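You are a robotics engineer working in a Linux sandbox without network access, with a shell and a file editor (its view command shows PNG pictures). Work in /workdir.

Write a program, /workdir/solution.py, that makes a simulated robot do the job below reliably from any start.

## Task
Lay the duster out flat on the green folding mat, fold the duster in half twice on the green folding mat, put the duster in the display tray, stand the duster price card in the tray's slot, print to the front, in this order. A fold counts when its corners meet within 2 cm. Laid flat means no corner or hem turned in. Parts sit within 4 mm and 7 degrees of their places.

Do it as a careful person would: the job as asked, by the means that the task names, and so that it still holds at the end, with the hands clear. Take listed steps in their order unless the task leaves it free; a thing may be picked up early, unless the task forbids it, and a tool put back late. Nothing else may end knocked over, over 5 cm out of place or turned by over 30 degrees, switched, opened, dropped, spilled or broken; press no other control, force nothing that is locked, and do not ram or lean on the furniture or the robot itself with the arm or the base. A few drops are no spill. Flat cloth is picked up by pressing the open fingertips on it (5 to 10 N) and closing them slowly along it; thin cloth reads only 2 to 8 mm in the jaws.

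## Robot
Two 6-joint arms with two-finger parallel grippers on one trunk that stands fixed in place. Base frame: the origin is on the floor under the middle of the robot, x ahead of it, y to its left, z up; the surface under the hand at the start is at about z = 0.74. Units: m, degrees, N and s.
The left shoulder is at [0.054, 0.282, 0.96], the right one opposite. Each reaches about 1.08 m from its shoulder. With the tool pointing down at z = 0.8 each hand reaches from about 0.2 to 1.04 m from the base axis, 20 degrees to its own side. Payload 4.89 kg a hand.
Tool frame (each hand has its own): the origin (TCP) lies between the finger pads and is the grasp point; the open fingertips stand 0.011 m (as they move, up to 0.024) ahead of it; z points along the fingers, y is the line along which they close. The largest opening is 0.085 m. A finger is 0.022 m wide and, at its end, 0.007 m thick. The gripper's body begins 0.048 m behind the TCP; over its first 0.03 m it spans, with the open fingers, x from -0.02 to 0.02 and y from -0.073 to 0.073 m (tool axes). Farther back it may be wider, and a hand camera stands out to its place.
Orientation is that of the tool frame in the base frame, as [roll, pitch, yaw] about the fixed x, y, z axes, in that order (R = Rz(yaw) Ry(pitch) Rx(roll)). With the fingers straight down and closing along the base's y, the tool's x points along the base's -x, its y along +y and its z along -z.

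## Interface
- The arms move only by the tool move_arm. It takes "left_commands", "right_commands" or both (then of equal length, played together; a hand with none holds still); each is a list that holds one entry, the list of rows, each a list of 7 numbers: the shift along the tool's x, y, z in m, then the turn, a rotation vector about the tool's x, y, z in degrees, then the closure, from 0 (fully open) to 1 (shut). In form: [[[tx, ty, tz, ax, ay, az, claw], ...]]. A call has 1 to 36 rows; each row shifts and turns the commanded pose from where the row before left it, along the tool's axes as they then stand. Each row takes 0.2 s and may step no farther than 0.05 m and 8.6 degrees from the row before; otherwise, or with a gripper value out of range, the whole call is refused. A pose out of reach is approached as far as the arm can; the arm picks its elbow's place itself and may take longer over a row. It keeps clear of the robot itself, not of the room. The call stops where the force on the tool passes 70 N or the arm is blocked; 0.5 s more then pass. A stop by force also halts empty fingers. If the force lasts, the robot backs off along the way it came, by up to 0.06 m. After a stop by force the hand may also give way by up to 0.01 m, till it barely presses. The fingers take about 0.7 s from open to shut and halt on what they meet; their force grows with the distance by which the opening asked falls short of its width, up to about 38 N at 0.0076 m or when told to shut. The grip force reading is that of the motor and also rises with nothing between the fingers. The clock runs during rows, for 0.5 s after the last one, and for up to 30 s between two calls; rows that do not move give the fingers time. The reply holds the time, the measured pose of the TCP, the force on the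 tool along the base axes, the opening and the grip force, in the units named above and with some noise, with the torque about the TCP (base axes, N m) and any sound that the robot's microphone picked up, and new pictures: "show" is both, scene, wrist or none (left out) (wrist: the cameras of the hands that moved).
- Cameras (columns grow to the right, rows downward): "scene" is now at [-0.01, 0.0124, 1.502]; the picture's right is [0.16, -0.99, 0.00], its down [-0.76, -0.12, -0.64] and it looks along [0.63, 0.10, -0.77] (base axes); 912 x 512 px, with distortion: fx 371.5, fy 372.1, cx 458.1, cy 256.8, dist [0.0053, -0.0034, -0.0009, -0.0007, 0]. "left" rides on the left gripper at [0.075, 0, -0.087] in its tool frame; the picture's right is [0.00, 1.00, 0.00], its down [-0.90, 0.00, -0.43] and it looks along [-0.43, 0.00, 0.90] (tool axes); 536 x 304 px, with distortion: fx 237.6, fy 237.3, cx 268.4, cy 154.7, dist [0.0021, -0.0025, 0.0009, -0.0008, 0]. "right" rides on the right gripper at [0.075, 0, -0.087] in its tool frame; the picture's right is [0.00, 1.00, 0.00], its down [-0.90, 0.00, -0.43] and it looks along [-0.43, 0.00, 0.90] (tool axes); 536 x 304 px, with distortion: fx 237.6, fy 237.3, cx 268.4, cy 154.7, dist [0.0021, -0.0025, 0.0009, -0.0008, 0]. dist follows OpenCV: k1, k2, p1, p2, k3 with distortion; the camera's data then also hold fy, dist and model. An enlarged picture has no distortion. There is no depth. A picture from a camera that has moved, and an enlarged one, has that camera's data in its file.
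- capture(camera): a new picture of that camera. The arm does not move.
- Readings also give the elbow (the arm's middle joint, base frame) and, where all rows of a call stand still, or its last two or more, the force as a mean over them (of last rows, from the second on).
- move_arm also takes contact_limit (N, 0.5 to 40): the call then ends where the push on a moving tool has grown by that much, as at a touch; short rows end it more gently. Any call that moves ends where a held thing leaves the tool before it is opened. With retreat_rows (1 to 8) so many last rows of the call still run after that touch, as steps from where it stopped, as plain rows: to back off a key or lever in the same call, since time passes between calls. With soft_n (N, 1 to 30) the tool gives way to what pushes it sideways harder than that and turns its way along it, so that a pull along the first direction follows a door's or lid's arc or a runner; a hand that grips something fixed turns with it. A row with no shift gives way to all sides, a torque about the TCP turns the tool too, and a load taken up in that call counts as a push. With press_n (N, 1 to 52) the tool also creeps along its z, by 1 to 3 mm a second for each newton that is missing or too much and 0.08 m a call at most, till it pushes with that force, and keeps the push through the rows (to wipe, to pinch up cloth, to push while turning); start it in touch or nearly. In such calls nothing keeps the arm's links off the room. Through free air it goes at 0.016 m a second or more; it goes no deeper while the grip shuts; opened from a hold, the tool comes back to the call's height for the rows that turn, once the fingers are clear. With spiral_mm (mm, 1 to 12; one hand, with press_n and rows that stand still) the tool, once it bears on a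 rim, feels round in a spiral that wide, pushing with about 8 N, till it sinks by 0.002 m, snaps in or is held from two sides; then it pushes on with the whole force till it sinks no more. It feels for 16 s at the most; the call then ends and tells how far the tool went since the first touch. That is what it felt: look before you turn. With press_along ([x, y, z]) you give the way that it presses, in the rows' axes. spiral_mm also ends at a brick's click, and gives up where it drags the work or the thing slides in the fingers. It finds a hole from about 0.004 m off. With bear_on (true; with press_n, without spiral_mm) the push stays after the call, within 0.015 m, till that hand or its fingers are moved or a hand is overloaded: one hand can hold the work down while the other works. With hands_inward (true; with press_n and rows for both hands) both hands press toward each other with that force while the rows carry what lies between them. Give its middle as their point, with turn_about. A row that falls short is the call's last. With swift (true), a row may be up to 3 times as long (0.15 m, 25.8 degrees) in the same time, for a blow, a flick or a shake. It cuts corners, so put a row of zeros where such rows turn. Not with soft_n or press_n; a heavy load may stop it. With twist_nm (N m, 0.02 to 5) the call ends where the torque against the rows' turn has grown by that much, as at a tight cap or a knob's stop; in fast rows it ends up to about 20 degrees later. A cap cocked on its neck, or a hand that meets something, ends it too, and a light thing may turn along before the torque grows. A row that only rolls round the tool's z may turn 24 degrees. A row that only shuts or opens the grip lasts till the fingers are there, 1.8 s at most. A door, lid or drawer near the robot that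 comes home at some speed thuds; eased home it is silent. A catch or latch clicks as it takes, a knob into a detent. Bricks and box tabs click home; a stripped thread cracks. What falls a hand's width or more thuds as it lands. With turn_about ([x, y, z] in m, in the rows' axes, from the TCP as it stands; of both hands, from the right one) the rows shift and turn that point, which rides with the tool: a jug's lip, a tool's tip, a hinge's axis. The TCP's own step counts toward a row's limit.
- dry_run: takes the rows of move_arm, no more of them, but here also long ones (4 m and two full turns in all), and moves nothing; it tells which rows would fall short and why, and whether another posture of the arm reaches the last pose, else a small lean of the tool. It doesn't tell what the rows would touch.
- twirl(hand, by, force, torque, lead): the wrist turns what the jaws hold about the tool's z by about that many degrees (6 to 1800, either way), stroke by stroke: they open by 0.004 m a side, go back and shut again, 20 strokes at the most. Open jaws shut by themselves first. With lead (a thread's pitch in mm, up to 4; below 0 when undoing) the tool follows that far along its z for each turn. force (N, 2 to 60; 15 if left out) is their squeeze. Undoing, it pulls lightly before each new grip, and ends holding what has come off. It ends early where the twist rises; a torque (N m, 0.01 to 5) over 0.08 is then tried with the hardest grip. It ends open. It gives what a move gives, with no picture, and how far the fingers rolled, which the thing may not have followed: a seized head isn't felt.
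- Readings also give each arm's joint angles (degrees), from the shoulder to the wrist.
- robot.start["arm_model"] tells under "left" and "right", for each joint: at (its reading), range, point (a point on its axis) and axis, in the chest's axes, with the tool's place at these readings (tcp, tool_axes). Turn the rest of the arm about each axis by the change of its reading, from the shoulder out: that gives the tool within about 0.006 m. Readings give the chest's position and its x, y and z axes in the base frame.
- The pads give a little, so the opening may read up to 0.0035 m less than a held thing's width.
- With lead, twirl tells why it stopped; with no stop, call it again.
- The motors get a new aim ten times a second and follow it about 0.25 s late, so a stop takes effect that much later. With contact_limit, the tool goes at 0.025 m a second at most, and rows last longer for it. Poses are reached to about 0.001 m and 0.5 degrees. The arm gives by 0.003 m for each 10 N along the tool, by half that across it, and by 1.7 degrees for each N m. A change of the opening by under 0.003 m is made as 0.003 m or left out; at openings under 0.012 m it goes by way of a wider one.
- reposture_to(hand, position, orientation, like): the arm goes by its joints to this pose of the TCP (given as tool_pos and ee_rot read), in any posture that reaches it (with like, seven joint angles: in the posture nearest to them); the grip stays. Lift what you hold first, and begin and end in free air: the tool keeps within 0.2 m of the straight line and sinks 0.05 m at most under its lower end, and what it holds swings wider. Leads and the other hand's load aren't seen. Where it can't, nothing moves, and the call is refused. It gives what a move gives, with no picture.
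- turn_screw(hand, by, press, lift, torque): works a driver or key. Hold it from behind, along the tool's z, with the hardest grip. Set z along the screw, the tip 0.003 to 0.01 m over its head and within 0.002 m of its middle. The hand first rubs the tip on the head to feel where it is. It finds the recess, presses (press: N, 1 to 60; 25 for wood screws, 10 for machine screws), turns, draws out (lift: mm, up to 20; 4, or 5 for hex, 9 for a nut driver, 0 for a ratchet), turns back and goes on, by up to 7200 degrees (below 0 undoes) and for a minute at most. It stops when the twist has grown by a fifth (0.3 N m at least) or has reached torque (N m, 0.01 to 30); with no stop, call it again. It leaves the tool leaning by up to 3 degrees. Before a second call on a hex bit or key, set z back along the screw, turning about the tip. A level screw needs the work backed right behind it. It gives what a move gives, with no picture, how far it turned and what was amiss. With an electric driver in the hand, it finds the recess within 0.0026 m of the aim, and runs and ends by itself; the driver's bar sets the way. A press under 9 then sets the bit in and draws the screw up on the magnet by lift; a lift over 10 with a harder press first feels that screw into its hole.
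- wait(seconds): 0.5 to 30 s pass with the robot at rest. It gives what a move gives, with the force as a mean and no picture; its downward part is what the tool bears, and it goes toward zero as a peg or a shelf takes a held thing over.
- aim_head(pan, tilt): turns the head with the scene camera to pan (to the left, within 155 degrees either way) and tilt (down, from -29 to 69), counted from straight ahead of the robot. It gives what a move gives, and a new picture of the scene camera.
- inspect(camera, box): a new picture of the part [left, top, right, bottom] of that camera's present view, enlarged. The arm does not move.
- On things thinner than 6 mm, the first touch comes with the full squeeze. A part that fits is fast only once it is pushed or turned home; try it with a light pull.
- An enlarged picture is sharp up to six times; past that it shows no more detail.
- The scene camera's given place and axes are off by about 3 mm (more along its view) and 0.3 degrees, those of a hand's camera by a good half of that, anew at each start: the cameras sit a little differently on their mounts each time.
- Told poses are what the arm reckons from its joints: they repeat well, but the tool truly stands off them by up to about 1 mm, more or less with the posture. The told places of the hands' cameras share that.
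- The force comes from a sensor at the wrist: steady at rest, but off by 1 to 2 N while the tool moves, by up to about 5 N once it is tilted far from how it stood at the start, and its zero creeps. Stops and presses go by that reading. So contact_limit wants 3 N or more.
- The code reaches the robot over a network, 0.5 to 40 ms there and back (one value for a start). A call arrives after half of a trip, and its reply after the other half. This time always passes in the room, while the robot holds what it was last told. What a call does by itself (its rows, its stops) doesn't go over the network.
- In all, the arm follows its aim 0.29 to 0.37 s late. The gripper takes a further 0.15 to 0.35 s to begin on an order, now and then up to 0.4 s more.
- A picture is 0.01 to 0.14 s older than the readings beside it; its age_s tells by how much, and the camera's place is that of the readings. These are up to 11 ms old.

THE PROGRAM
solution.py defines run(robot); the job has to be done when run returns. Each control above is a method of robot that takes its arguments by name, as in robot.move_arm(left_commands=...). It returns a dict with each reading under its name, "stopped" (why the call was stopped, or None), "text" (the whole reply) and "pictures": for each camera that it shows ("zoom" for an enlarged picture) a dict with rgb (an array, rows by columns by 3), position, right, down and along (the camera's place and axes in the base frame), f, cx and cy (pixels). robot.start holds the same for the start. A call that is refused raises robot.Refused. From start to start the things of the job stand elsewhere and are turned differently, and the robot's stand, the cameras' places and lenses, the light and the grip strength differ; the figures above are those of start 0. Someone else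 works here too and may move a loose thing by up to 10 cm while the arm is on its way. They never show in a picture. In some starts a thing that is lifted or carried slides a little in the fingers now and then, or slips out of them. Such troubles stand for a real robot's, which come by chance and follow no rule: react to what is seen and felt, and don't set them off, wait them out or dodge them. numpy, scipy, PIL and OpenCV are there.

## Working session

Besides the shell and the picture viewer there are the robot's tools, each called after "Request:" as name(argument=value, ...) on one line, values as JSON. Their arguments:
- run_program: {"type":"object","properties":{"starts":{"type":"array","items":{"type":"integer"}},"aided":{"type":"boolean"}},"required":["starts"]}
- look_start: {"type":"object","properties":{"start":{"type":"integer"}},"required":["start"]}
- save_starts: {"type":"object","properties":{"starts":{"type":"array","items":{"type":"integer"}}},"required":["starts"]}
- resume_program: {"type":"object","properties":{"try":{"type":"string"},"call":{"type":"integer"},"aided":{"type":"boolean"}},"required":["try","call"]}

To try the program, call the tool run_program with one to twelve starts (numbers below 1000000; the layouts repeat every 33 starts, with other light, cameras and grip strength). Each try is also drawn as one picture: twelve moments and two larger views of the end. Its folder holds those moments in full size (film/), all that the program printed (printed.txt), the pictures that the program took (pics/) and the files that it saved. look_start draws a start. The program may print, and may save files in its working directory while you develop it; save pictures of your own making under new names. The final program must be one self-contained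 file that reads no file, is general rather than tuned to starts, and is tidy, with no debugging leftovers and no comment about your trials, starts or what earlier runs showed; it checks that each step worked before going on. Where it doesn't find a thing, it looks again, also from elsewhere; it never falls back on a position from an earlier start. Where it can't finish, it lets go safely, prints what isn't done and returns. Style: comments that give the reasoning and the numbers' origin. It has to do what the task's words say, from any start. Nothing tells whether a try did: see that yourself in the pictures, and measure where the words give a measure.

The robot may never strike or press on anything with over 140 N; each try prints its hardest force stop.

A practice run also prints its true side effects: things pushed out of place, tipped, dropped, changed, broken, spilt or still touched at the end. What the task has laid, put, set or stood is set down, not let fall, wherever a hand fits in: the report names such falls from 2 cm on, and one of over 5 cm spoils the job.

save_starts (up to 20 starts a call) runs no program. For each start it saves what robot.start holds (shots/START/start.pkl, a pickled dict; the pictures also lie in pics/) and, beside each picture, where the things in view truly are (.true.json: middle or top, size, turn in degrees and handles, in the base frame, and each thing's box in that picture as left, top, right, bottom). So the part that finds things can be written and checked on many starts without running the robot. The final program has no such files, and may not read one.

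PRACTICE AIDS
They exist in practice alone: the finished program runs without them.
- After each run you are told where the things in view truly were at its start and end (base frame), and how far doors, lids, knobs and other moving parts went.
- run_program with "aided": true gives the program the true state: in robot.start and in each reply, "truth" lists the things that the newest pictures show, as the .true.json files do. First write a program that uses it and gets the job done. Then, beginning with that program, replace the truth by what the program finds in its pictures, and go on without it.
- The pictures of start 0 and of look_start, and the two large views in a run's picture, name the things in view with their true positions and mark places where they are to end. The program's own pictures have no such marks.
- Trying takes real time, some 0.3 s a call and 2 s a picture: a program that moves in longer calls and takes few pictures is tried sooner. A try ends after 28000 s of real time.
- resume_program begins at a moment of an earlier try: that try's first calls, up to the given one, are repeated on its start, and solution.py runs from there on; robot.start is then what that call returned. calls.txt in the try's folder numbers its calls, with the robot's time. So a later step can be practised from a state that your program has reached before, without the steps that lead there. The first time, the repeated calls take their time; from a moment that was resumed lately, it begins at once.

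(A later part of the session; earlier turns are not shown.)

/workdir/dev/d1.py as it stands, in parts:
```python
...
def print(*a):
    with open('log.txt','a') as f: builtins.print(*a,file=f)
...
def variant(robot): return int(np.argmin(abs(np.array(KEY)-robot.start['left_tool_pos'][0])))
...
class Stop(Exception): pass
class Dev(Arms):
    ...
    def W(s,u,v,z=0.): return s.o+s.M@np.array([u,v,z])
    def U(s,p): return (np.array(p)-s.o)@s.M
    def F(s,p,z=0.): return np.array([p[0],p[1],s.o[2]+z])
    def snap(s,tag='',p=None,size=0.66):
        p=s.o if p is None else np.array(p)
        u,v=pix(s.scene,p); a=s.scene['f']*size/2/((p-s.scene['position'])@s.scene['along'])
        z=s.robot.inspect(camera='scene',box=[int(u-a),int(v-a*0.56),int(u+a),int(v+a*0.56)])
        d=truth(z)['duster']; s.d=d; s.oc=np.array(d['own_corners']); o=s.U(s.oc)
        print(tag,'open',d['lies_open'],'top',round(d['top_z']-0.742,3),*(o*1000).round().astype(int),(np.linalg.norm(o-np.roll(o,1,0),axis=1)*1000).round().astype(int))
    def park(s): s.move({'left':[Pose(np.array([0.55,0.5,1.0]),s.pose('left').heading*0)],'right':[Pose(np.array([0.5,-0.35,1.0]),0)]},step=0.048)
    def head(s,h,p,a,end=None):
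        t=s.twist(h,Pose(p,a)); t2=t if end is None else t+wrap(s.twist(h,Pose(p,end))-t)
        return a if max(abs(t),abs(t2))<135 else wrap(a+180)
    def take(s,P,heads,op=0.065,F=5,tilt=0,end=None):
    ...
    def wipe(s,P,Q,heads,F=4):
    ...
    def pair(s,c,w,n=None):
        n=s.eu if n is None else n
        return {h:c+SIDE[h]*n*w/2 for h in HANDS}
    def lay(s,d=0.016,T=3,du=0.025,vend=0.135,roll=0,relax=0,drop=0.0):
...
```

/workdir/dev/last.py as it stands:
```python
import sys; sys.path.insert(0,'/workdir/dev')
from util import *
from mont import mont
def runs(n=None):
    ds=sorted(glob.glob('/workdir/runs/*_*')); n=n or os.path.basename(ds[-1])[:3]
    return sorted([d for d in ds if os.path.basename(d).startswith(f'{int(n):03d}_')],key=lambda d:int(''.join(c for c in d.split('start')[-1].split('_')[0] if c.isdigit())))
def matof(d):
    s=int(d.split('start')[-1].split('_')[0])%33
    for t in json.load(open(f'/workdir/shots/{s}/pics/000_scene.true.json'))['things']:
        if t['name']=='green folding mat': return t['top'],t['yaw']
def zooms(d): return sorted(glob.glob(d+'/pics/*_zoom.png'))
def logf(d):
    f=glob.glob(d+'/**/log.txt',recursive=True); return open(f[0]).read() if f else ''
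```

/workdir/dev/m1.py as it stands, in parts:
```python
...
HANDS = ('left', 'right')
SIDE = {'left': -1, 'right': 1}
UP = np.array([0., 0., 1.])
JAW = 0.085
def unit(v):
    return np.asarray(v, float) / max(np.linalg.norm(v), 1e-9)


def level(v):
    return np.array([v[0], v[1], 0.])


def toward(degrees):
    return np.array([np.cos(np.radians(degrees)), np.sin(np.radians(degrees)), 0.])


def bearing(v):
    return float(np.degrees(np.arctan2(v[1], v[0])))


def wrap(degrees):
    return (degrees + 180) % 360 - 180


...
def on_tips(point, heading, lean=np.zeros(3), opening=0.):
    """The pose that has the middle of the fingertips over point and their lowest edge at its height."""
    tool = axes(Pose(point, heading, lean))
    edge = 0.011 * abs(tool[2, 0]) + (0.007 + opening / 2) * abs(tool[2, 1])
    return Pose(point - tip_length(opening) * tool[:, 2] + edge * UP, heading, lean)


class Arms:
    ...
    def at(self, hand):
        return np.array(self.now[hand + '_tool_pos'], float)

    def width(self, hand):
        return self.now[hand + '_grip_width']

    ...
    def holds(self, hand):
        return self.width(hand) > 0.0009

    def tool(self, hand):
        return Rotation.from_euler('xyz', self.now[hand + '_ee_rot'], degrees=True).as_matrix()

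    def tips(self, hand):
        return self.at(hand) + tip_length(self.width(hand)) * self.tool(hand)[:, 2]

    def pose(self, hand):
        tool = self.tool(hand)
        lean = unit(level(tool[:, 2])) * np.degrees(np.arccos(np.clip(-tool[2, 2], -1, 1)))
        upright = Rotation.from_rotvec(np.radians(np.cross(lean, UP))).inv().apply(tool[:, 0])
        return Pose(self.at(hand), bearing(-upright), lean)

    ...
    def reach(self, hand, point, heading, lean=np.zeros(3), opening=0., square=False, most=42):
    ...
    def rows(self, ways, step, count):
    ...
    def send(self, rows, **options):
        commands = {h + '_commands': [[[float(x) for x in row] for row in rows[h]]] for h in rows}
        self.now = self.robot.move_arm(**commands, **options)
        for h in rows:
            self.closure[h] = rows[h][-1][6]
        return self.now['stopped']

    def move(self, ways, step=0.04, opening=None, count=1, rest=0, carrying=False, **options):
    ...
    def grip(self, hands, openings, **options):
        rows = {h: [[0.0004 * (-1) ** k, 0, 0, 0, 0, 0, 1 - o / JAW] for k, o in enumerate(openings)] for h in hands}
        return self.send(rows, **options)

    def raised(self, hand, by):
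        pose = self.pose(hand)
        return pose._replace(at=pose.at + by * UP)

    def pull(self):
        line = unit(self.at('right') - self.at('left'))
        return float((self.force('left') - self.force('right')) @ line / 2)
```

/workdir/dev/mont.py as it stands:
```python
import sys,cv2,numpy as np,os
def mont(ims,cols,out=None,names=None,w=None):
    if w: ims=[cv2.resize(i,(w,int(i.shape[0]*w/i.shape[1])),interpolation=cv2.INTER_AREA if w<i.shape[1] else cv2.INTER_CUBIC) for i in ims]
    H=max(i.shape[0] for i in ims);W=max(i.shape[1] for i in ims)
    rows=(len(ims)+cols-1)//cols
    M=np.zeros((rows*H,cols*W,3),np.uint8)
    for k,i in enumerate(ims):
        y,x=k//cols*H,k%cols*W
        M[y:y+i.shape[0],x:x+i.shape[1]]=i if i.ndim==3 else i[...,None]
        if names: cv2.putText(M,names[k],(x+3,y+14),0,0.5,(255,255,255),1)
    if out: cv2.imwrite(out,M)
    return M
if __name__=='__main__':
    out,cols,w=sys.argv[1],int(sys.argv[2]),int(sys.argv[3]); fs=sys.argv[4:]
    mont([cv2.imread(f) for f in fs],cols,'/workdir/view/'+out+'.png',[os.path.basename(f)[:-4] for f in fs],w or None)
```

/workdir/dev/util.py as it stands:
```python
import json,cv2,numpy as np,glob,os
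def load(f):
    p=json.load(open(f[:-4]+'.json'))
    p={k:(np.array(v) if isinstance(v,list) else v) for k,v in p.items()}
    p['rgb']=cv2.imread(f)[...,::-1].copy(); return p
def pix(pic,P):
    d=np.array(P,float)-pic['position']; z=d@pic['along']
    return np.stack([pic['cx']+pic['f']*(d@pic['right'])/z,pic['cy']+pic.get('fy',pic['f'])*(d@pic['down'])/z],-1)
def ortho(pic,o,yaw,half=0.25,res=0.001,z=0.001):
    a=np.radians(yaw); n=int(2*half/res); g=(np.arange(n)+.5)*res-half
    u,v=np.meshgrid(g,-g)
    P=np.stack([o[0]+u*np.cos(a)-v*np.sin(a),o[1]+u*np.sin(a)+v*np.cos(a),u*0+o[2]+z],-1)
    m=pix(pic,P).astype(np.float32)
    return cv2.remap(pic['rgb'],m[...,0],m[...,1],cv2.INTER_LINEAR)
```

```bash
cd /workdir; cat > dev/s4.py <<'E'
from last import *
# usage: s4.py run cols half res idx...
n,cols,half,res=sys.argv[1],int(sys.argv[2]),float(sys.argv[3]),float(sys.argv[4]); idx=[int(x) for x in sys.argv[5:]]
ims=[];nm=[]
for k,d in enumerate(runs(n)):
    z=zooms(d)
    for i in idx: ims.append(ortho(load(z[i]),*matof(d),half=half,res=res)[...,::-1] if -len(z)<=i<len(z) else np.zeros((10,10,3),np.uint8)); nm.append(str(k))
mont(ims,cols,'/workdir/view/a.png',nm)
E
python3 dev/s4.py 013 4 0.21 0.0012 -1; python3 - <<'E'
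import sys; sys.path.insert(0,'/workdir/dev')
from last import *
for d in runs('013'):
    L=logf(d).splitlines(); print(L[0][:110],'|',[l[:70] for l in L if l.startswith('gaps')])
E
```

```text
0 {'d': 0.012, 'T': 5, 'rel': 'press'} ('ear', 0.02, 2, 0, 0.025, 30) 0.008 | ['gaps [ 0.052  0.289 -0.003] [0.031 0.252 0.002] t 75.6 real 245.272347']
1 {'d': 0.012, 'T': 5, 'rel': 'press'} ('ear', 0.02, 6, 0, 0.025, 30) 0.008 | ['gaps [ 0.048  0.287 -0.003] [0.02  0.255 0.   ] t 77.3 real 254.542172']
2 {'d': 0.012, 'T': 5, 'rel': 'press'} ('ear', 0.035, 3, 0, 0.05, 45) 0.012 | ['gaps [-0.016  0.015  0.003] [-0.104  0.22   0.004] t 81.0 real 283.740']
3 {'d': 0.012, 'T': 5, 'rel': 'press'} ('ear', 0.02, 12, 0, 0.025, 15) 0.004 | ['gaps [0.03  0.028 0.   ] [0.    0.047 0.012] t 77.9 real 277.017320632']
4 {'d': 0.012, 'T': 5, 'rel': 'press'} ('crisp', 0.025, 3, 0, 0.03, 15) 0.008 | ['gaps [ 0.021  0.28  -0.001] [0.011 0.316 0.007] t 70.5 real 252.597630']
5 {'d': 0.012, 'T': 5, 'rel': 'press'} ('crisp', 0.025, 8, 0, 0.03, 15) 0.012 | ['gaps [-0.001 -0.061 -0.007] [-0.008 -0.03  -0.023] t 70.9 real 235.909']
6 {'d': 0.012, 'T': 5, 'rel': 'press'} ('crisp', 0.04, 5, 0.03, 0.03, 15) 0.004 | ['gaps [0.004 0.016 0.004] [-0.001  0.037  0.012] t 74.5 real 241.972750']
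7 {'d': 0.012, 'T': 5, 'rel': 'press'} ('ear', 0.012, 4, 0, 0.03, 15) 0.01 | ['gaps [ 0.042  0.316 -0.002] [0.01 0.29 0.  ] t 71.8 real 216.334050416']
8 {'d': 0.006, 'T': 4, 'rel': 'press'} None 0.008 | ['gaps [-0.021  0.014  0.113] [-0.032  0.274 -0.002] t 97.0 real 379.735']
9 {'d': 0.012, 'T': 5, 'rel': 'press', 'roll': -25} None 0.012 | ['gaps [-0.006 -0.006  0.022] [-0.029 -0.018  0.012] t 72.6 real 283.143']
10 {'d': 0.004, 'T': 3, 'rel': 'air'} None 0.004 | ['gaps [0.01  0.024 0.002] [-0.018  0.01   0.033] t 63.8 real 208.943651']
11 {'d': 0.008, 'T': 8, 'rel': 'press'} None 0.008 | ['gaps [0.014 0.004 0.002] [0.001 0.044 0.022] t 68.2 real 244.455189228']
```

View /workdir/view/a.png

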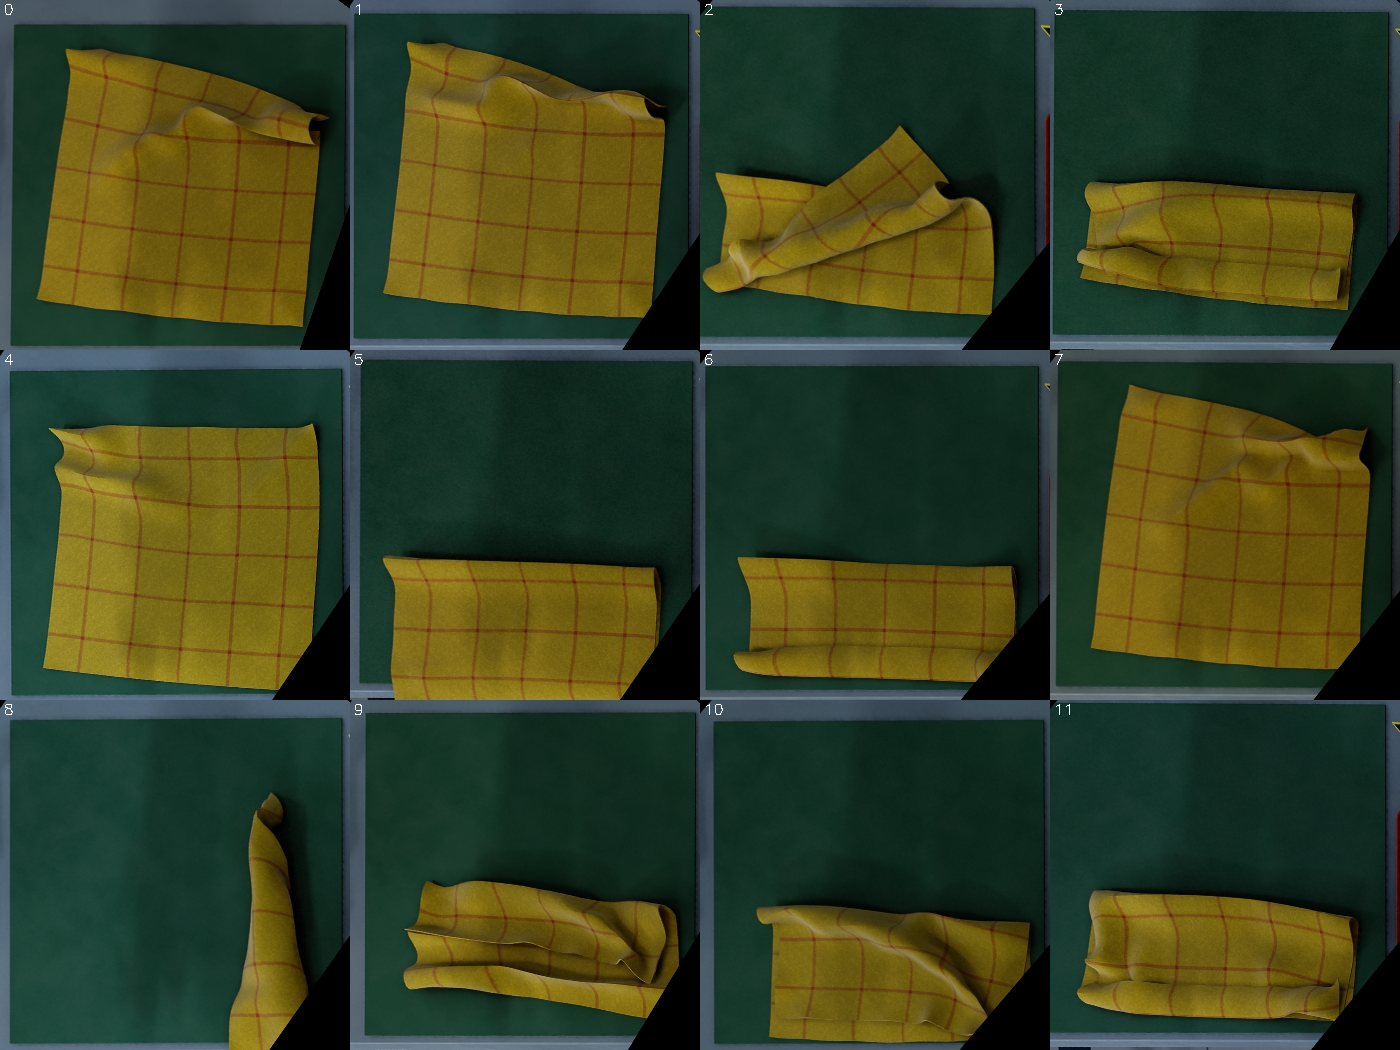

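```bash
cd /workdir; cat > dev/d2.py <<'E'
def spin(v,deg): return Rotation.from_euler('z',deg,degrees=True).apply(v)
class Dev2(Dev):
    def slide(s,paths,heads,F=4,z=0.003,opening=0,pace=0.006):
        a={}
        for h in paths:
            hd=s.head(h,paths[h][0],heads[h]); far=max(paths[h],key=lambda p:np.linalg.norm(level(p-s.base[h])))
            r=s.reach(h,s.F(far),hd)
            if r is None: raise Stop('wipe reach')
            a[h]=on_tips(s.F(paths[h][0],z),hd,r.lean,opening)
        s.move({h:[a[h]._replace(at=a[h].at+z*UP) for z in(0.06,0.02,0.006,0)] for h in a},opening=opening)
        cum={h:np.r_[0,np.cumsum(np.linalg.norm(np.diff(np.array(paths[h])[:,:2],axis=0),axis=1))] for h in a}
        n=min(29,int(max(c[-1] for c in cum.values())/pace)+1); rows={}; c=1-opening/JAW
        for h in a:
            P=np.array(paths[h]); t=np.linspace(0,len(P)-1,n+1); Q=np.stack([np.interp(t,range(len(P)),P[:,i]) for i in(0,1)]+[0*t],1)
            D=np.diff(Q,axis=0)@s.tool(h); e=unit(D[0]+1e-6)*0.0002
            rows[h]=[[*e,0,0,0,c]]*(5 if F else 0)+[[*d,0,0,0,c] for d in D]+[[*e,0,0,0,c]]*2
        st=s.send(rows,**(dict(press_n=F) if F else {}))
        if st: print('SLIDE',st[:80])
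        s.move({h:[s.raised(h,0.07)] for h in a})
    def taut2(s,T,most):
        for i in range(10):
            f=s.pull(); d=s.tips('right')-s.tips('left'); L=np.linalg.norm(d)
            if abs(f-T)<0.8 or (f<T and L>most): break
            e=0.006 if f<0.5 else 0.003 if f<T else -min(0.01,0.002+(f-T)*0.001)
            s.move({h:[s.pose(h)._replace(at=s.at(h)+SIDE[h]*unit(d)*e/2)] for h in HANDS},rest=2,carrying=True)
        print(' taut',i,round(L,3),round(f,1))
        return L
    def flat(s):
        eu,ev=s.eu,s.ev; s.lay(roll=30); s.snap('laid'); back=0.045
        inw={h:bearing(ev-SIDE[h]*eu) for h in HANDS}
        oc=s.oc; P={h:oc[i]+(ev*0.03-SIDE[h]*eu*0.02) for h,i in(('left',0),('right',1))}
        s.wipe(P,{h:P[h]-ev*back+SIDE[h]*eu*0.004 for h in HANDS},inw); s.snap('back')
        oc=s.oc; P={h:oc[i]-(ev+SIDE[h]*eu)*0.009 for h,i in(('left',3),('right',2))}
        s.wipe(P,{h:P[h]+ev*(back-0.02)+SIDE[h]*eu*0.008 for h in HANDS},{h:bearing(-ev-SIDE[h]*eu) for h in HANDS}); s.park(); s.snap('ears')
    def flip(s,src,dst,yaw=45,rel='plain',z=0.006,tilt=0,vee=0,short=0.03,d=0.019,T=1.5,back=0):
        src={h:s.F(src[h]) for h in HANDS}; dst={h:s.F(dst[h]) for h in HANDS}
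        n=unit(src['right']-src['left']); e=np.cross(UP,n); hd={h:bearing(e-SIDE[h]*n) for h in HANDS}
        got=s.take({h:src[h]+toward(hd[h])*d for h in HANDS},hd,tilt=max(tilt,vee*1.4),end={h:hd[h]+SIDE[h]*yaw for h in HANDS})
        n2=unit(dst['right']-dst['left']); e2=np.cross(UP,n2); c0=s.F((s.tips('left')+s.tips('right'))/2); w=np.linalg.norm(s.tips('left')-s.tips('right'))
        c1=(dst['left']+dst['right'])/2-e2*short; D=np.linalg.norm(c1-c0); l0={h:s.pose(h).lean for h in HANDS}
        l1={h:-SIDE[h]*n2*vee-e2*back for h in HANDS}
        def way(list_,w):
            ways={h:[] for h in HANDS}
            for x,zz,k in list_:
                c=c0+(c1-c0)*x/D+zz*UP; P=s.pair(c,w-0.02*yaw/90*k*(not s.tt),unit(n+(n2-n)*k))
                for h in HANDS: ways[h].append(s.reach(h,P[h],got[h]+k*(SIDE[h]*yaw+wrap(bearing(n2)-bearing(n))),l0[h]+(l1[h]-l0[h])*k))
            if any(p is None for w in ways.values() for p in w): raise Stop('carry reach')
            return ways
        s.tt=False
        s.move(way([(0.015,0.045,0),(0.075,0.10,0.5),(0.15,0.11,1)],w),step=0.025,carrying=True)
        w=s.taut2(T,w+0.015); s.tt=True
        if not all(s.holds(h) for h in HANDS): raise Stop('slip')
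        s.move(way([(D-0.07,z+0.045,1),(D-0.025,z+0.01,1),(D,z,1)],w),step=0.02,carrying=True,rest=1)
        s.snap('land'); print('hands',*[(s.U(s.tips(h))*1000).round() for h in HANDS],[s.width(h) for h in HANDS])
        s.grip(HANDS,[0.04]*3)
        if rel=='sweep': s.move({h:[s.pose(h)._replace(at=s.at(h)+e2*0.06)] for h in HANDS},step=0.012)
        s.move({h:[s.raised(h,0.1)] for h in HANDS}); s.park()
    def gaps(s,*pairs): print('GAPS',*[(s.U(s.oc[a])*1000-s.U(s.oc[b])*1000).round().astype(int) for a,b in pairs],'spread',np.max(np.linalg.norm(s.oc[:,None]-s.oc,axis=2)).round(3))
    def hull(s,dirn): cs=np.array(s.d['corners']); return cs[np.argmax(cs@dirn)]
E
cat > dev/e12.py <<'E'
VAR=[dict(yaw=0),dict(yaw=45),dict(yaw=90),dict(yaw=130),dict(yaw=0,rel='sweep'),dict(yaw=45,rel='sweep'),dict(yaw=90,rel='sweep'),
 dict(yaw=45,z=0.03),dict(yaw=90,z=0.03),dict(yaw=20,z=0.03,back=25,tilt=25),dict(yaw=45,tilt=30),dict(yaw=0,tilt=30,back=25,rel='sweep')]
def go(s,k):
    eu,ev=s.eu,s.ev; V=VAR[k]; F=[2,4,8][k%3]; where=[0.5,0.2][k//3%2]; print(k,V,F,where)
    s.flat(); oc=s.oc
    s.flip({'left':oc[0],'right':oc[1]},{'left':oc[3],'right':oc[2]},**V); s.snap('fold1'); s.gaps((0,3),(1,2)); oc=s.oc
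    fl,fr=s.hull(-eu-ev),s.hull(eu-ev); n=unit(level(oc[2]-oc[3])); c=s.F((fl+fr+oc[2]+oc[3])/4)
    P={'left':s.F(fl+(oc[3]-fl)*where)+n*0.03,'right':s.F(fr+(oc[2]-fr)*where)-n*0.03}
    turn=wrap(bearing(ev)-bearing(n)); paths={h:[] for h in HANDS}; U=s.U(c)
    for t in np.linspace(0,1,13):
        cc=s.W(U[0]+(0.10-U[0])*t**3,U[1]*(1-t)**2)
        for h in HANDS: paths[h].append(cc+spin(P[h]-c,turn*t))
    s.slide(paths,{'left':bearing(ev+eu),'right':bearing(-eu)},F,z=0.006); s.park(); s.snap('turned'); s.gaps((0,3),(1,2)); oc=s.oc
    V=dict(V); V['z']=V.get('z',0.006)+0.005
    s.flip({'left':(oc[0]+oc[3])/2,'right':s.hull(eu-ev)},{'left':(oc[1]+oc[2])/2,'right':s.hull(eu+ev)},vee=10,d=0.02,**V); s.snap('fold2'); s.gaps((0,1),(3,2))
def run(robot):
    s=Dev2(robot); t=time.time()
    try: go(s,variant(robot))
    except Stop as e: print('STOPPED',e)
    print('t',s.now['t'],'real',round(time.time()-t))
E
cat dev/m1.py dev/d1.py dev/d2.py dev/e12.py > solution.py; python3 -c "import ast;ast.parse(open('solution.py').read())"; python3 - <<'E'
import json
d=json.load(open('/workdir/shots/0/pics/000_scene.true.json'))
for t in d['things']: print(t)
E
```

```text
{'name': 'duster', 'centre': [0.859, 0.192, 0.759], 'corners': [[0.803, 0.039, 0.743], [0.917, 0.073, 0.743], [0.993, 0.248, 0.743], [0.787, 0.285, 0.747]], 'top_z': 0.804, 'own_corners': [[0.842, 0.275, 0.743], [0.771, 0.186, 0.743], [0.803, 0.039, 0.743], [0.993, 0.248, 0.743]], 'lies_open': 0.41, 'box': [411, 165, 494, 213]}
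{'name': 'green folding mat', 'top': [0.776, 0.206, 0.742], 'size': [0.4, 0.39], 'yaw': -135.0}
{'name': 'tray', 'top': [0.497, 0.005, 0.744], 'size': [0.214, 0.214], 'yaw': -135.0}
{'name': 'duster price card', 'centre': [0.64, -0.088, 0.782], 'size': [0.098, 0.001, 0.072], 'yaw': -139.0, 'tilt': 2, 'foot_top_z': [0.746, 0.818], 'box': [526, 227, 554, 265]}
{'name': 'card stand', 'centre': [0.641, -0.089, 0.752], 'size': [0.12, 0.05, 0.024], 'yaw': -139.0, 'tilt': 0, 'foot_top_z': [0.74, 0.764], 'box': [515, 236, 560, 275]}
{'name': 'display tray', 'centre': [0.502, 0.001, 0.765], 'size': [0.22, 0.232, 0.05], 'yaw': -135.0, 'tilt': 0, 'foot_top_z': [0.74, 0.79], 'box': [434, 245, 561, 355]}
```

Request:
run_program(starts=[33,66,99,132,165,198,231,264,297,330,363,396], aided=true)

```text
start 33: the program ran to its end; ended at 163 s after 58 calls; force stops 0; side effects: none; picture: runs/018_start33/film.png
truly, at the start (base frame, m): duster middle [0.859, 0.192, 0.759], its own corners [[0.842, 0.275, 0.743], [0.771, 0.186, 0.743], [0.803, 0.039, 0.743], [0.993, 0.248, 0.743]], 41% lying open; green folding mat top [0.776, 0.206, 0.742], turned -135.0 degrees; tray top [0.497, 0.005, 0.744], turned -135.0 degrees; duster price card middle [0.64, -0.088, 0.782], turned -139.0 degrees; card stand middle [0.641, -0.089, 0.752], turned -139.0 degrees; travel bottle middle [0.893, 0.493, 0.793], turned -163.0 degrees; display tray middle [0.502, 0.001, 0.765], turned -135.0 degrees; price ticket middle [0.981, 0.447, 0.808], turned -135.0 degrees; travel bottle middle [0.936, 0.556, 0.793], turned -150.0 degrees
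truly, at the end (base frame, m): duster middle [0.843, 0.062, 0.753], its own corners [[0.652, 0.0, 0.741], [0.888, 0.113, 0.743], [1.026, 0.054, 0.741], [0.807, 0.188, 0.743]], 40% lying open; green folding mat top [0.776, 0.206, 0.742], turned -135.0 degrees; tray top [0.497, 0.005, 0.744], turned -135.0 degrees; duster price card middle [0.64, -0.088, 0.782], turned -139.0 degrees; card stand middle [0.641, -0.089, 0.752], turned -139.0 degrees; travel bottle middle [0.893, 0.493, 0.793], turned -163.0 degrees; display tray middle [0.502, 0.001, 0.765], turned -135.0 degrees; travel bottle middle [0.936, 0.556, 0.793], turned -150.0 degrees

start 66: the program ran to its end; ended at 101 s after 34 calls; force stops 0; side effects: du duster is still touched; picture: runs/018_start66/film.png
truly, at the start (base frame, m): duster middle [0.859, 0.192, 0.759], its own corners [[0.842, 0.275, 0.743], [0.771, 0.186, 0.743], [0.803, 0.039, 0.743], [0.993, 0.248, 0.743]], 41% lying open; green folding mat top [0.776, 0.206, 0.742], turned -135.0 degrees; tray top [0.497, 0.005, 0.744], turned -135.0 degrees; duster price card middle [0.64, -0.088, 0.782], turned -139.0 degrees; card stand middle [0.641, -0.089, 0.752], turned -139.0 degrees; display tray middle [0.502, 0.001, 0.765], turned -135.0 degrees; travel bottle middle [0.893, 0.493, 0.793], turned -163.0 degrees; price ticket middle [0.981, 0.447, 0.808], turned -135.0 degrees
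truly, at the end (base frame, m): duster middle [0.759, 0.2, 0.747], its own corners [[0.768, 0.402, 0.743], [0.548, 0.213, 0.775], [0.732, -0.013, 0.743], [0.981, 0.187, 0.743]], 91% lying open; green folding mat top [0.776, 0.206, 0.742], turned -135.0 degrees; tray top [0.497, 0.005, 0.744], turned -135.0 degrees; duster price card middle [0.64, -0.088, 0.782], turned -139.0 degrees; travel bottle middle [0.893, 0.493, 0.793], turned -163.0 degrees; price ticket middle [0.981, 0.447, 0.808], turned -135.0 degrees; travel bottle middle [0.936, 0.556, 0.793], turned -150.0 degrees; display tray middle [0.502, 0.001, 0.765], turned -135.0 degrees; price ticket middle [1.042, 0.508, 0.808], turned -135.0 degrees; travel bottle middle [0.999, 0.599, 0.793], turned -95.0 degrees; card stand middle [0.641, -0.089, 0.752], turned -139.0 degrees; price ticket middle [1.103, 0.569, 0.809], turned -135.0 degrees; counter rack middle [1.172, 0.56, 0.79], turned -135.0 degrees

start 99: the program ran to its end; ended at 142 s after 54 calls; force stops 0; side effects: none; picture: runs/018_start99/film.png
truly, at the start (base frame, m): duster middle [0.859, 0.192, 0.759], its own corners [[0.842, 0.275, 0.743], [0.771, 0.186, 0.743], [0.803, 0.039, 0.743], [0.993, 0.248, 0.743]], 41% lying open; green folding mat top [0.776, 0.206, 0.742], turned -135.0 degrees; tray top [0.497, 0.005, 0.744], turned -135.0 degrees; duster price card middle [0.64, -0.088, 0.782], turned -139.0 degrees; card stand middle [0.641, -0.089, 0.752], turned -139.0 degrees; display tray middle [0.502, 0.001, 0.765], turned -135.0 degrees
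truly, at the end (base frame, m): duster middle [0.776, 0.082, 0.758], its own corners [[0.784, 0.04, 0.756], [0.877, 0.09, 0.756], [0.763, -0.005, 0.745], [0.855, 0.089, 0.746]], 20% lying open; green folding mat top [0.776, 0.206, 0.742], turned -135.0 degrees; tray top [0.497, 0.005, 0.744], turned -135.0 degrees; duster price card middle [0.64, -0.088, 0.782], turned -139.0 degrees; card stand middle [0.641, -0.089, 0.752], turned -139.0 degrees; travel bottle middle [0.893, 0.493, 0.793], turned -163.0 degrees; display tray middle [0.502, 0.001, 0.765], turned -135.0 degrees; travel bottle middle [0.936, 0.556, 0.793], turned -150.0 degrees

start 132: the program ran to its end; ended at 109 s after 38 calls; force stops 0; side effects: none; picture: runs/018_start132/film.png
truly, at the start (base frame, m): duster middle [0.859, 0.192, 0.759], its own corners [[0.842, 0.275, 0.743], [0.771, 0.186, 0.743], [0.803, 0.039, 0.743], [0.993, 0.248, 0.743]], 41% lying open; green folding mat top [0.776, 0.206, 0.742], turned -135.0 degrees; tray top [0.497, 0.005, 0.744], turned -135.0 degrees; duster price card middle [0.64, -0.088, 0.782], turned -139.0 degrees; card stand middle [0.641, -0.089, 0.752], turned -139.0 degrees; display tray middle [0.502, 0.001, 0.765], turned -135.0 degrees
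truly, at the end (base frame, m): duster middle [0.816, 0.143, 0.748], its own corners [[0.953, 0.216, 0.762], [0.794, 0.009, 0.745], [0.809, -0.021, 0.753], [0.969, 0.209, 0.743]], 46% lying open; green folding mat top [0.776, 0.206, 0.742], turned -135.0 degrees; tray top [0.497, 0.005, 0.744], turned -135.0 degrees; duster price card middle [0.64, -0.088, 0.782], turned -139.0 degrees; card stand middle [0.641, -0.089, 0.752], turned -139.0 degrees; travel bottle middle [0.893, 0.493, 0.793], turned -163.0 degrees; display tray middle [0.502, 0.001, 0.765], turned -135.0 degrees; travel bottle middle [0.936, 0.556, 0.793], turned -150.0 degrees

start 165: the program ran to its end; ended at 136 s after 53 calls; force stops 0; side effects: none; picture: runs/018_start165/film.png
truly, at the start (base frame, m): duster middle [0.859, 0.192, 0.759], its own corners [[0.842, 0.275, 0.743], [0.771, 0.186, 0.743], [0.803, 0.039, 0.743], [0.993, 0.248, 0.743]], 41% lying open; green folding mat top [0.776, 0.206, 0.742], turned -135.0 degrees; tray top [0.497, 0.005, 0.744], turned -135.0 degrees; duster price card middle [0.64, -0.088, 0.782], turned -139.0 degrees; card stand middle [0.641, -0.089, 0.752], turned -139.0 degrees; display tray middle [0.502, 0.001, 0.765], turned -135.0 degrees; travel bottle middle [0.893, 0.493, 0.793], turned -163.0 degrees; price ticket middle [0.981, 0.447, 0.808], turned -135.0 degrees; travel bottle middle [0.936, 0.556, 0.793], turned -150.0 degrees
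truly, at the end (base frame, m): duster middle [0.758, 0.038, 0.756], its own corners [[0.844, -0.039, 0.744], [0.823, 0.01, 0.743], [0.774, 0.018, 0.743], [0.866, 0.014, 0.743]], 26% lying open; green folding mat top [0.776, 0.206, 0.742], turned -135.0 degrees; tray top [0.497, 0.005, 0.744], turned -135.0 degrees; duster price card middle [0.628, -0.146, 0.782], turned -174.0 degrees; card stand middle [0.63, -0.144, 0.752], turned -174.0 degrees; travel bottle middle [0.893, 0.493, 0.793], turned -163.0 degrees; display tray middle [0.502, 0.001, 0.765], turned -135.0 degrees; travel bottle middle [0.936, 0.556, 0.793], turned -150.0 degrees

start 198: the program ran to its end; ended at 128 s after 54 calls; force stops 0; side effects: none; picture: runs/018_start198/film.png
truly, at the start (base frame, m): duster middle [0.859, 0.192, 0.759], its own corners [[0.842, 0.275, 0.743], [0.771, 0.186, 0.743], [0.803, 0.039, 0.743], [0.993, 0.248, 0.743]], 41% lying open; green folding mat top [0.776, 0.206, 0.742], turned -135.0 degrees; tray top [0.497, 0.005, 0.744], turned -135.0 degrees; duster price card middle [0.64, -0.088, 0.782], turned -139.0 degrees; card stand middle [0.641, -0.089, 0.752], turned -139.0 degrees; display tray middle [0.502, 0.001, 0.765], turned -135.0 degrees; travel bottle middle [0.893, 0.493, 0.793], turned -163.0 degrees; price ticket middle [0.981, 0.447, 0.808], turned -135.0 degrees; travel bottle middle [0.936, 0.556, 0.793], turned -150.0 degrees
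truly, at the end (base frame, m): duster middle [0.756, 0.03, 0.756], its own corners [[0.854, -0.051, 0.741], [0.844, 0.029, 0.749], [0.778, 0.0, 0.743], [0.699, 0.079, 0.763]], 24% lying open; green folding mat top [0.776, 0.206, 0.742], turned -135.0 degrees; tray top [0.497, 0.005, 0.744], turned -135.0 degrees; duster price card middle [0.64, -0.088, 0.782], turned -139.0 degrees; travel bottle middle [0.893, 0.493, 0.793], turned -163.0 degrees; card stand middle [0.641, -0.089, 0.752], turned -139.0 degrees; travel bottle middle [0.936, 0.556, 0.793], turned -150.0 degrees; display tray middle [0.502, 0.001, 0.765], turned -135.0 degrees

start 231: the program ran to its end; ended at 143 s after 57 calls; force stops 0; side effects: none; picture: runs/018_start231/film.png
truly, at the start (base frame, m): duster middle [0.859, 0.192, 0.759], its own corners [[0.842, 0.275, 0.743], [0.771, 0.186, 0.743], [0.803, 0.039, 0.743], [0.993, 0.248, 0.743]], 41% lying open; green folding mat top [0.776, 0.206, 0.742], turned -135.0 degrees; tray top [0.497, 0.005, 0.744], turned -135.0 degrees; duster price card middle [0.64, -0.088, 0.782], turned -139.0 degrees; travel bottle middle [0.893, 0.493, 0.793], turned -163.0 degrees; card stand middle [0.641, -0.089, 0.752], turned -139.0 degrees; price ticket middle [0.981, 0.447, 0.808], turned -135.0 degrees; travel bottle middle [0.936, 0.556, 0.793], turned -150.0 degrees; display tray middle [0.502, 0.001, 0.765], turned -135.0 degrees; price ticket middle [1.042, 0.508, 0.808], turned -135.0 degrees; travel bottle middle [0.999, 0.599, 0.793], turned -95.0 degrees
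truly, at the end (base frame, m): duster middle [0.851, 0.085, 0.762], its own corners [[0.726, 0.127, 0.747], [0.901, 0.159, 0.777], [0.888, 0.123, 0.743], [0.823, 0.025, 0.789]], 21% lying open; green folding mat top [0.776, 0.206, 0.742], turned -135.0 degrees; tray top [0.497, 0.005, 0.744], turned -135.0 degrees; duster price card middle [0.64, -0.088, 0.782], turned -139.0 degrees; card stand middle [0.641, -0.089, 0.752], turned -139.0 degrees; travel bottle middle [0.893, 0.493, 0.793], turned -163.0 degrees; display tray middle [0.502, 0.001, 0.765], turned -135.0 degrees; travel bottle middle [0.936, 0.556, 0.793], turned -150.0 degrees

start 264: the program ran to its end; ended at 164 s after 58 calls; force stops 0; side effects: none; picture: runs/018_start264/film.png
truly, at the start (base frame, m): duster middle [0.859, 0.192, 0.759], its own corners [[0.842, 0.275, 0.743], [0.771, 0.186, 0.743], [0.803, 0.039, 0.743], [0.993, 0.248, 0.743]], 41% lying open; green folding mat top [0.776, 0.206, 0.742], turned -135.0 degrees; tray top [0.497, 0.005, 0.744], turned -135.0 degrees; duster price card middle [0.64, -0.088, 0.782], turned -139.0 degrees; card stand middle [0.641, -0.089, 0.752], turned -139.0 degrees; display tray middle [0.502, 0.001, 0.765], turned -135.0 degrees
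truly, at the end (base frame, m): duster middle [0.836, -0.01, 0.752], its own corners [[0.648, -0.089, 0.765], [0.853, 0.063, 0.775], [1.006, 0.066, 0.746], [0.81, 0.123, 0.743]], 44% lying open; green folding mat top [0.776, 0.206, 0.742], turned -135.0 degrees; tray top [0.497, 0.005, 0.744], turned -135.0 degrees; duster price card middle [0.642, -0.119, 0.782], turned -149.0 degrees; card stand middle [0.641, -0.118, 0.752], turned -149.0 degrees; travel bottle middle [0.893, 0.493, 0.793], turned -163.0 degrees; display tray middle [0.502, 0.001, 0.765], turned -135.0 degrees; travel bottle middle [0.936, 0.556, 0.793], turned -150.0 degrees

start 297: the program ran to its end; ended at 133 s after 50 calls; force stops 0; side effects: none; picture: runs/018_start297/film.png
truly, at the start (base frame, m): duster middle [0.859, 0.192, 0.759], its own corners [[0.842, 0.275, 0.743], [0.771, 0.186, 0.743], [0.803, 0.039, 0.743], [0.993, 0.248, 0.743]], 41% lying open; green folding mat top [0.776, 0.206, 0.742], turned -135.0 degrees; tray top [0.497, 0.005, 0.744], turned -135.0 degrees; duster price card middle [0.64, -0.088, 0.782], turned -139.0 degrees; card stand middle [0.641, -0.089, 0.752], turned -139.0 degrees; display tray middle [0.502, 0.001, 0.765], turned -135.0 degrees
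truly, at the end (base frame, m): duster middle [0.756, 0.039, 0.761], its own corners [[0.804, 0.168, 0.756], [0.782, -0.057, 0.743], [0.719, -0.103, 0.764], [0.826, 0.091, 0.743]], 30% lying open; green folding mat top [0.776, 0.206, 0.742], turned -135.0 degrees; tray top [0.497, 0.005, 0.744], turned -135.0 degrees; duster price card middle [0.638, -0.109, 0.782], turned -149.0 degrees; card stand middle [0.639, -0.106, 0.752], turned -149.0 degrees; travel bottle middle [0.893, 0.493, 0.793], turned -163.0 degrees; display tray middle [0.502, 0.001, 0.765], turned -135.0 degrees; travel bottle middle [0.936, 0.556, 0.793], turned -150.0 degrees

start 330: the program ran to its end; ended at 146 s after 53 calls; force stops 0; side effects: none; picture: runs/018_start330/film.png
truly, at the start (base frame, m): duster middle [0.859, 0.192, 0.759], its own corners [[0.842, 0.275, 0.743], [0.771, 0.186, 0.743], [0.803, 0.039, 0.743], [0.993, 0.248, 0.743]], 41% lying open; green folding mat top [0.776, 0.206, 0.742], turned -135.0 degrees; tray top [0.497, 0.005, 0.744], turned -135.0 degrees; duster price card middle [0.64, -0.088, 0.782], turned -139.0 degrees; card stand middle [0.641, -0.089, 0.752], turned -139.0 degrees; display tray middle [0.502, 0.001, 0.765], turned -135.0 degrees
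truly, at the end (base frame, m): duster middle [0.731, 0.073, 0.757], its own corners [[0.773, 0.003, 0.753], [0.807, 0.013, 0.748], [0.76, 0.013, 0.746], [0.646, 0.085, 0.752]], 22% lying open; green folding mat top [0.776, 0.206, 0.742], turned -135.0 degrees; tray top [0.497, 0.005, 0.744], turned -135.0 degrees; duster price card middle [0.64, -0.088, 0.782], turned -139.0 degrees; card stand middle [0.641, -0.089, 0.752], turned -139.0 degrees; travel bottle middle [0.893, 0.493, 0.793], turned -163.0 degrees; display tray middle [0.502, 0.001, 0.765], turned -135.0 degrees; travel bottle middle [0.936, 0.556, 0.793], turned -150.0 degrees

start 363: the program ran to its end; ended at 138 s after 49 calls; force stops 0; side effects: none; picture: runs/018_start363/film.png
truly, at the start (base frame, m): duster middle [0.859, 0.192, 0.759], its own corners [[0.842, 0.275, 0.743], [0.771, 0.186, 0.743], [0.803, 0.039, 0.743], [0.993, 0.248, 0.743]], 41% lying open; green folding mat top [0.776, 0.206, 0.742], turned -135.0 degrees; tray top [0.497, 0.005, 0.744], turned -135.0 degrees; duster price card middle [0.64, -0.088, 0.782], turned -139.0 degrees; card stand middle [0.641, -0.089, 0.752], turned -139.0 degrees; display tray middle [0.502, 0.001, 0.765], turned -135.0 degrees
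truly, at the end (base frame, m): duster middle [0.832, 0.131, 0.75], its own corners [[0.982, 0.209, 0.743], [0.798, -0.027, 0.743], [0.732, -0.005, 0.747], [0.976, 0.2, 0.743]], 39% lying open; green folding mat top [0.776, 0.206, 0.742], turned -135.0 degrees; tray top [0.497, 0.005, 0.744], turned -135.0 degrees; duster price card middle [0.64, -0.088, 0.782], turned -139.0 degrees; card stand middle [0.641, -0.089, 0.752], turned -139.0 degrees; travel bottle middle [0.893, 0.493, 0.793], turned -163.0 degrees; display tray middle [0.502, 0.001, 0.765], turned -135.0 degrees; travel bottle middle [0.936, 0.556, 0.793], turned -150.0 degrees

start 396: the program ran to its end; ended at 160 s after 67 calls; force stops 0; side effects: none; picture: runs/018_start396/film.png
truly, at the start (base frame, m): duster middle [0.859, 0.192, 0.759], its own corners [[0.842, 0.275, 0.743], [0.771, 0.186, 0.743], [0.803, 0.039, 0.743], [0.993, 0.248, 0.743]], 41% lying open; green folding mat top [0.776, 0.206, 0.742], turned -135.0 degrees; tray top [0.497, 0.005, 0.744], turned -135.0 degrees; duster price card middle [0.64, -0.088, 0.782], turned -139.0 degrees; card stand middle [0.641, -0.089, 0.752], turned -139.0 degrees; display tray middle [0.502, 0.001, 0.765], turned -135.0 degrees; travel bottle middle [0.893, 0.493, 0.793], turned -163.0 degrees; price ticket middle [0.981, 0.447, 0.808], turned -135.0 degrees; travel bottle middle [0.936, 0.556, 0.793], turned -150.0 degrees
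truly, at the end (base frame, m): duster middle [0.73, 0.063, 0.756], its own corners [[0.806, 0.076, 0.748], [0.829, 0.02, 0.75], [0.752, 0.009, 0.744], [0.699, 0.125, 0.773]], 22% lying open; green folding mat top [0.776, 0.206, 0.742], turned -135.0 degrees; tray top [0.497, 0.005, 0.744], turned -135.0 degrees; duster price card middle [0.667, -0.15, 0.782], turned -176.0 degrees; card stand middle [0.667, -0.148, 0.752], turned -176.0 degrees; travel bottle middle [0.893, 0.493, 0.793], turned -163.0 degrees; display tray middle [0.502, 0.001, 0.765], turned -135.0 degrees; travel bottle middle [0.936, 0.556, 0.793], turned -150.0 degrees
```

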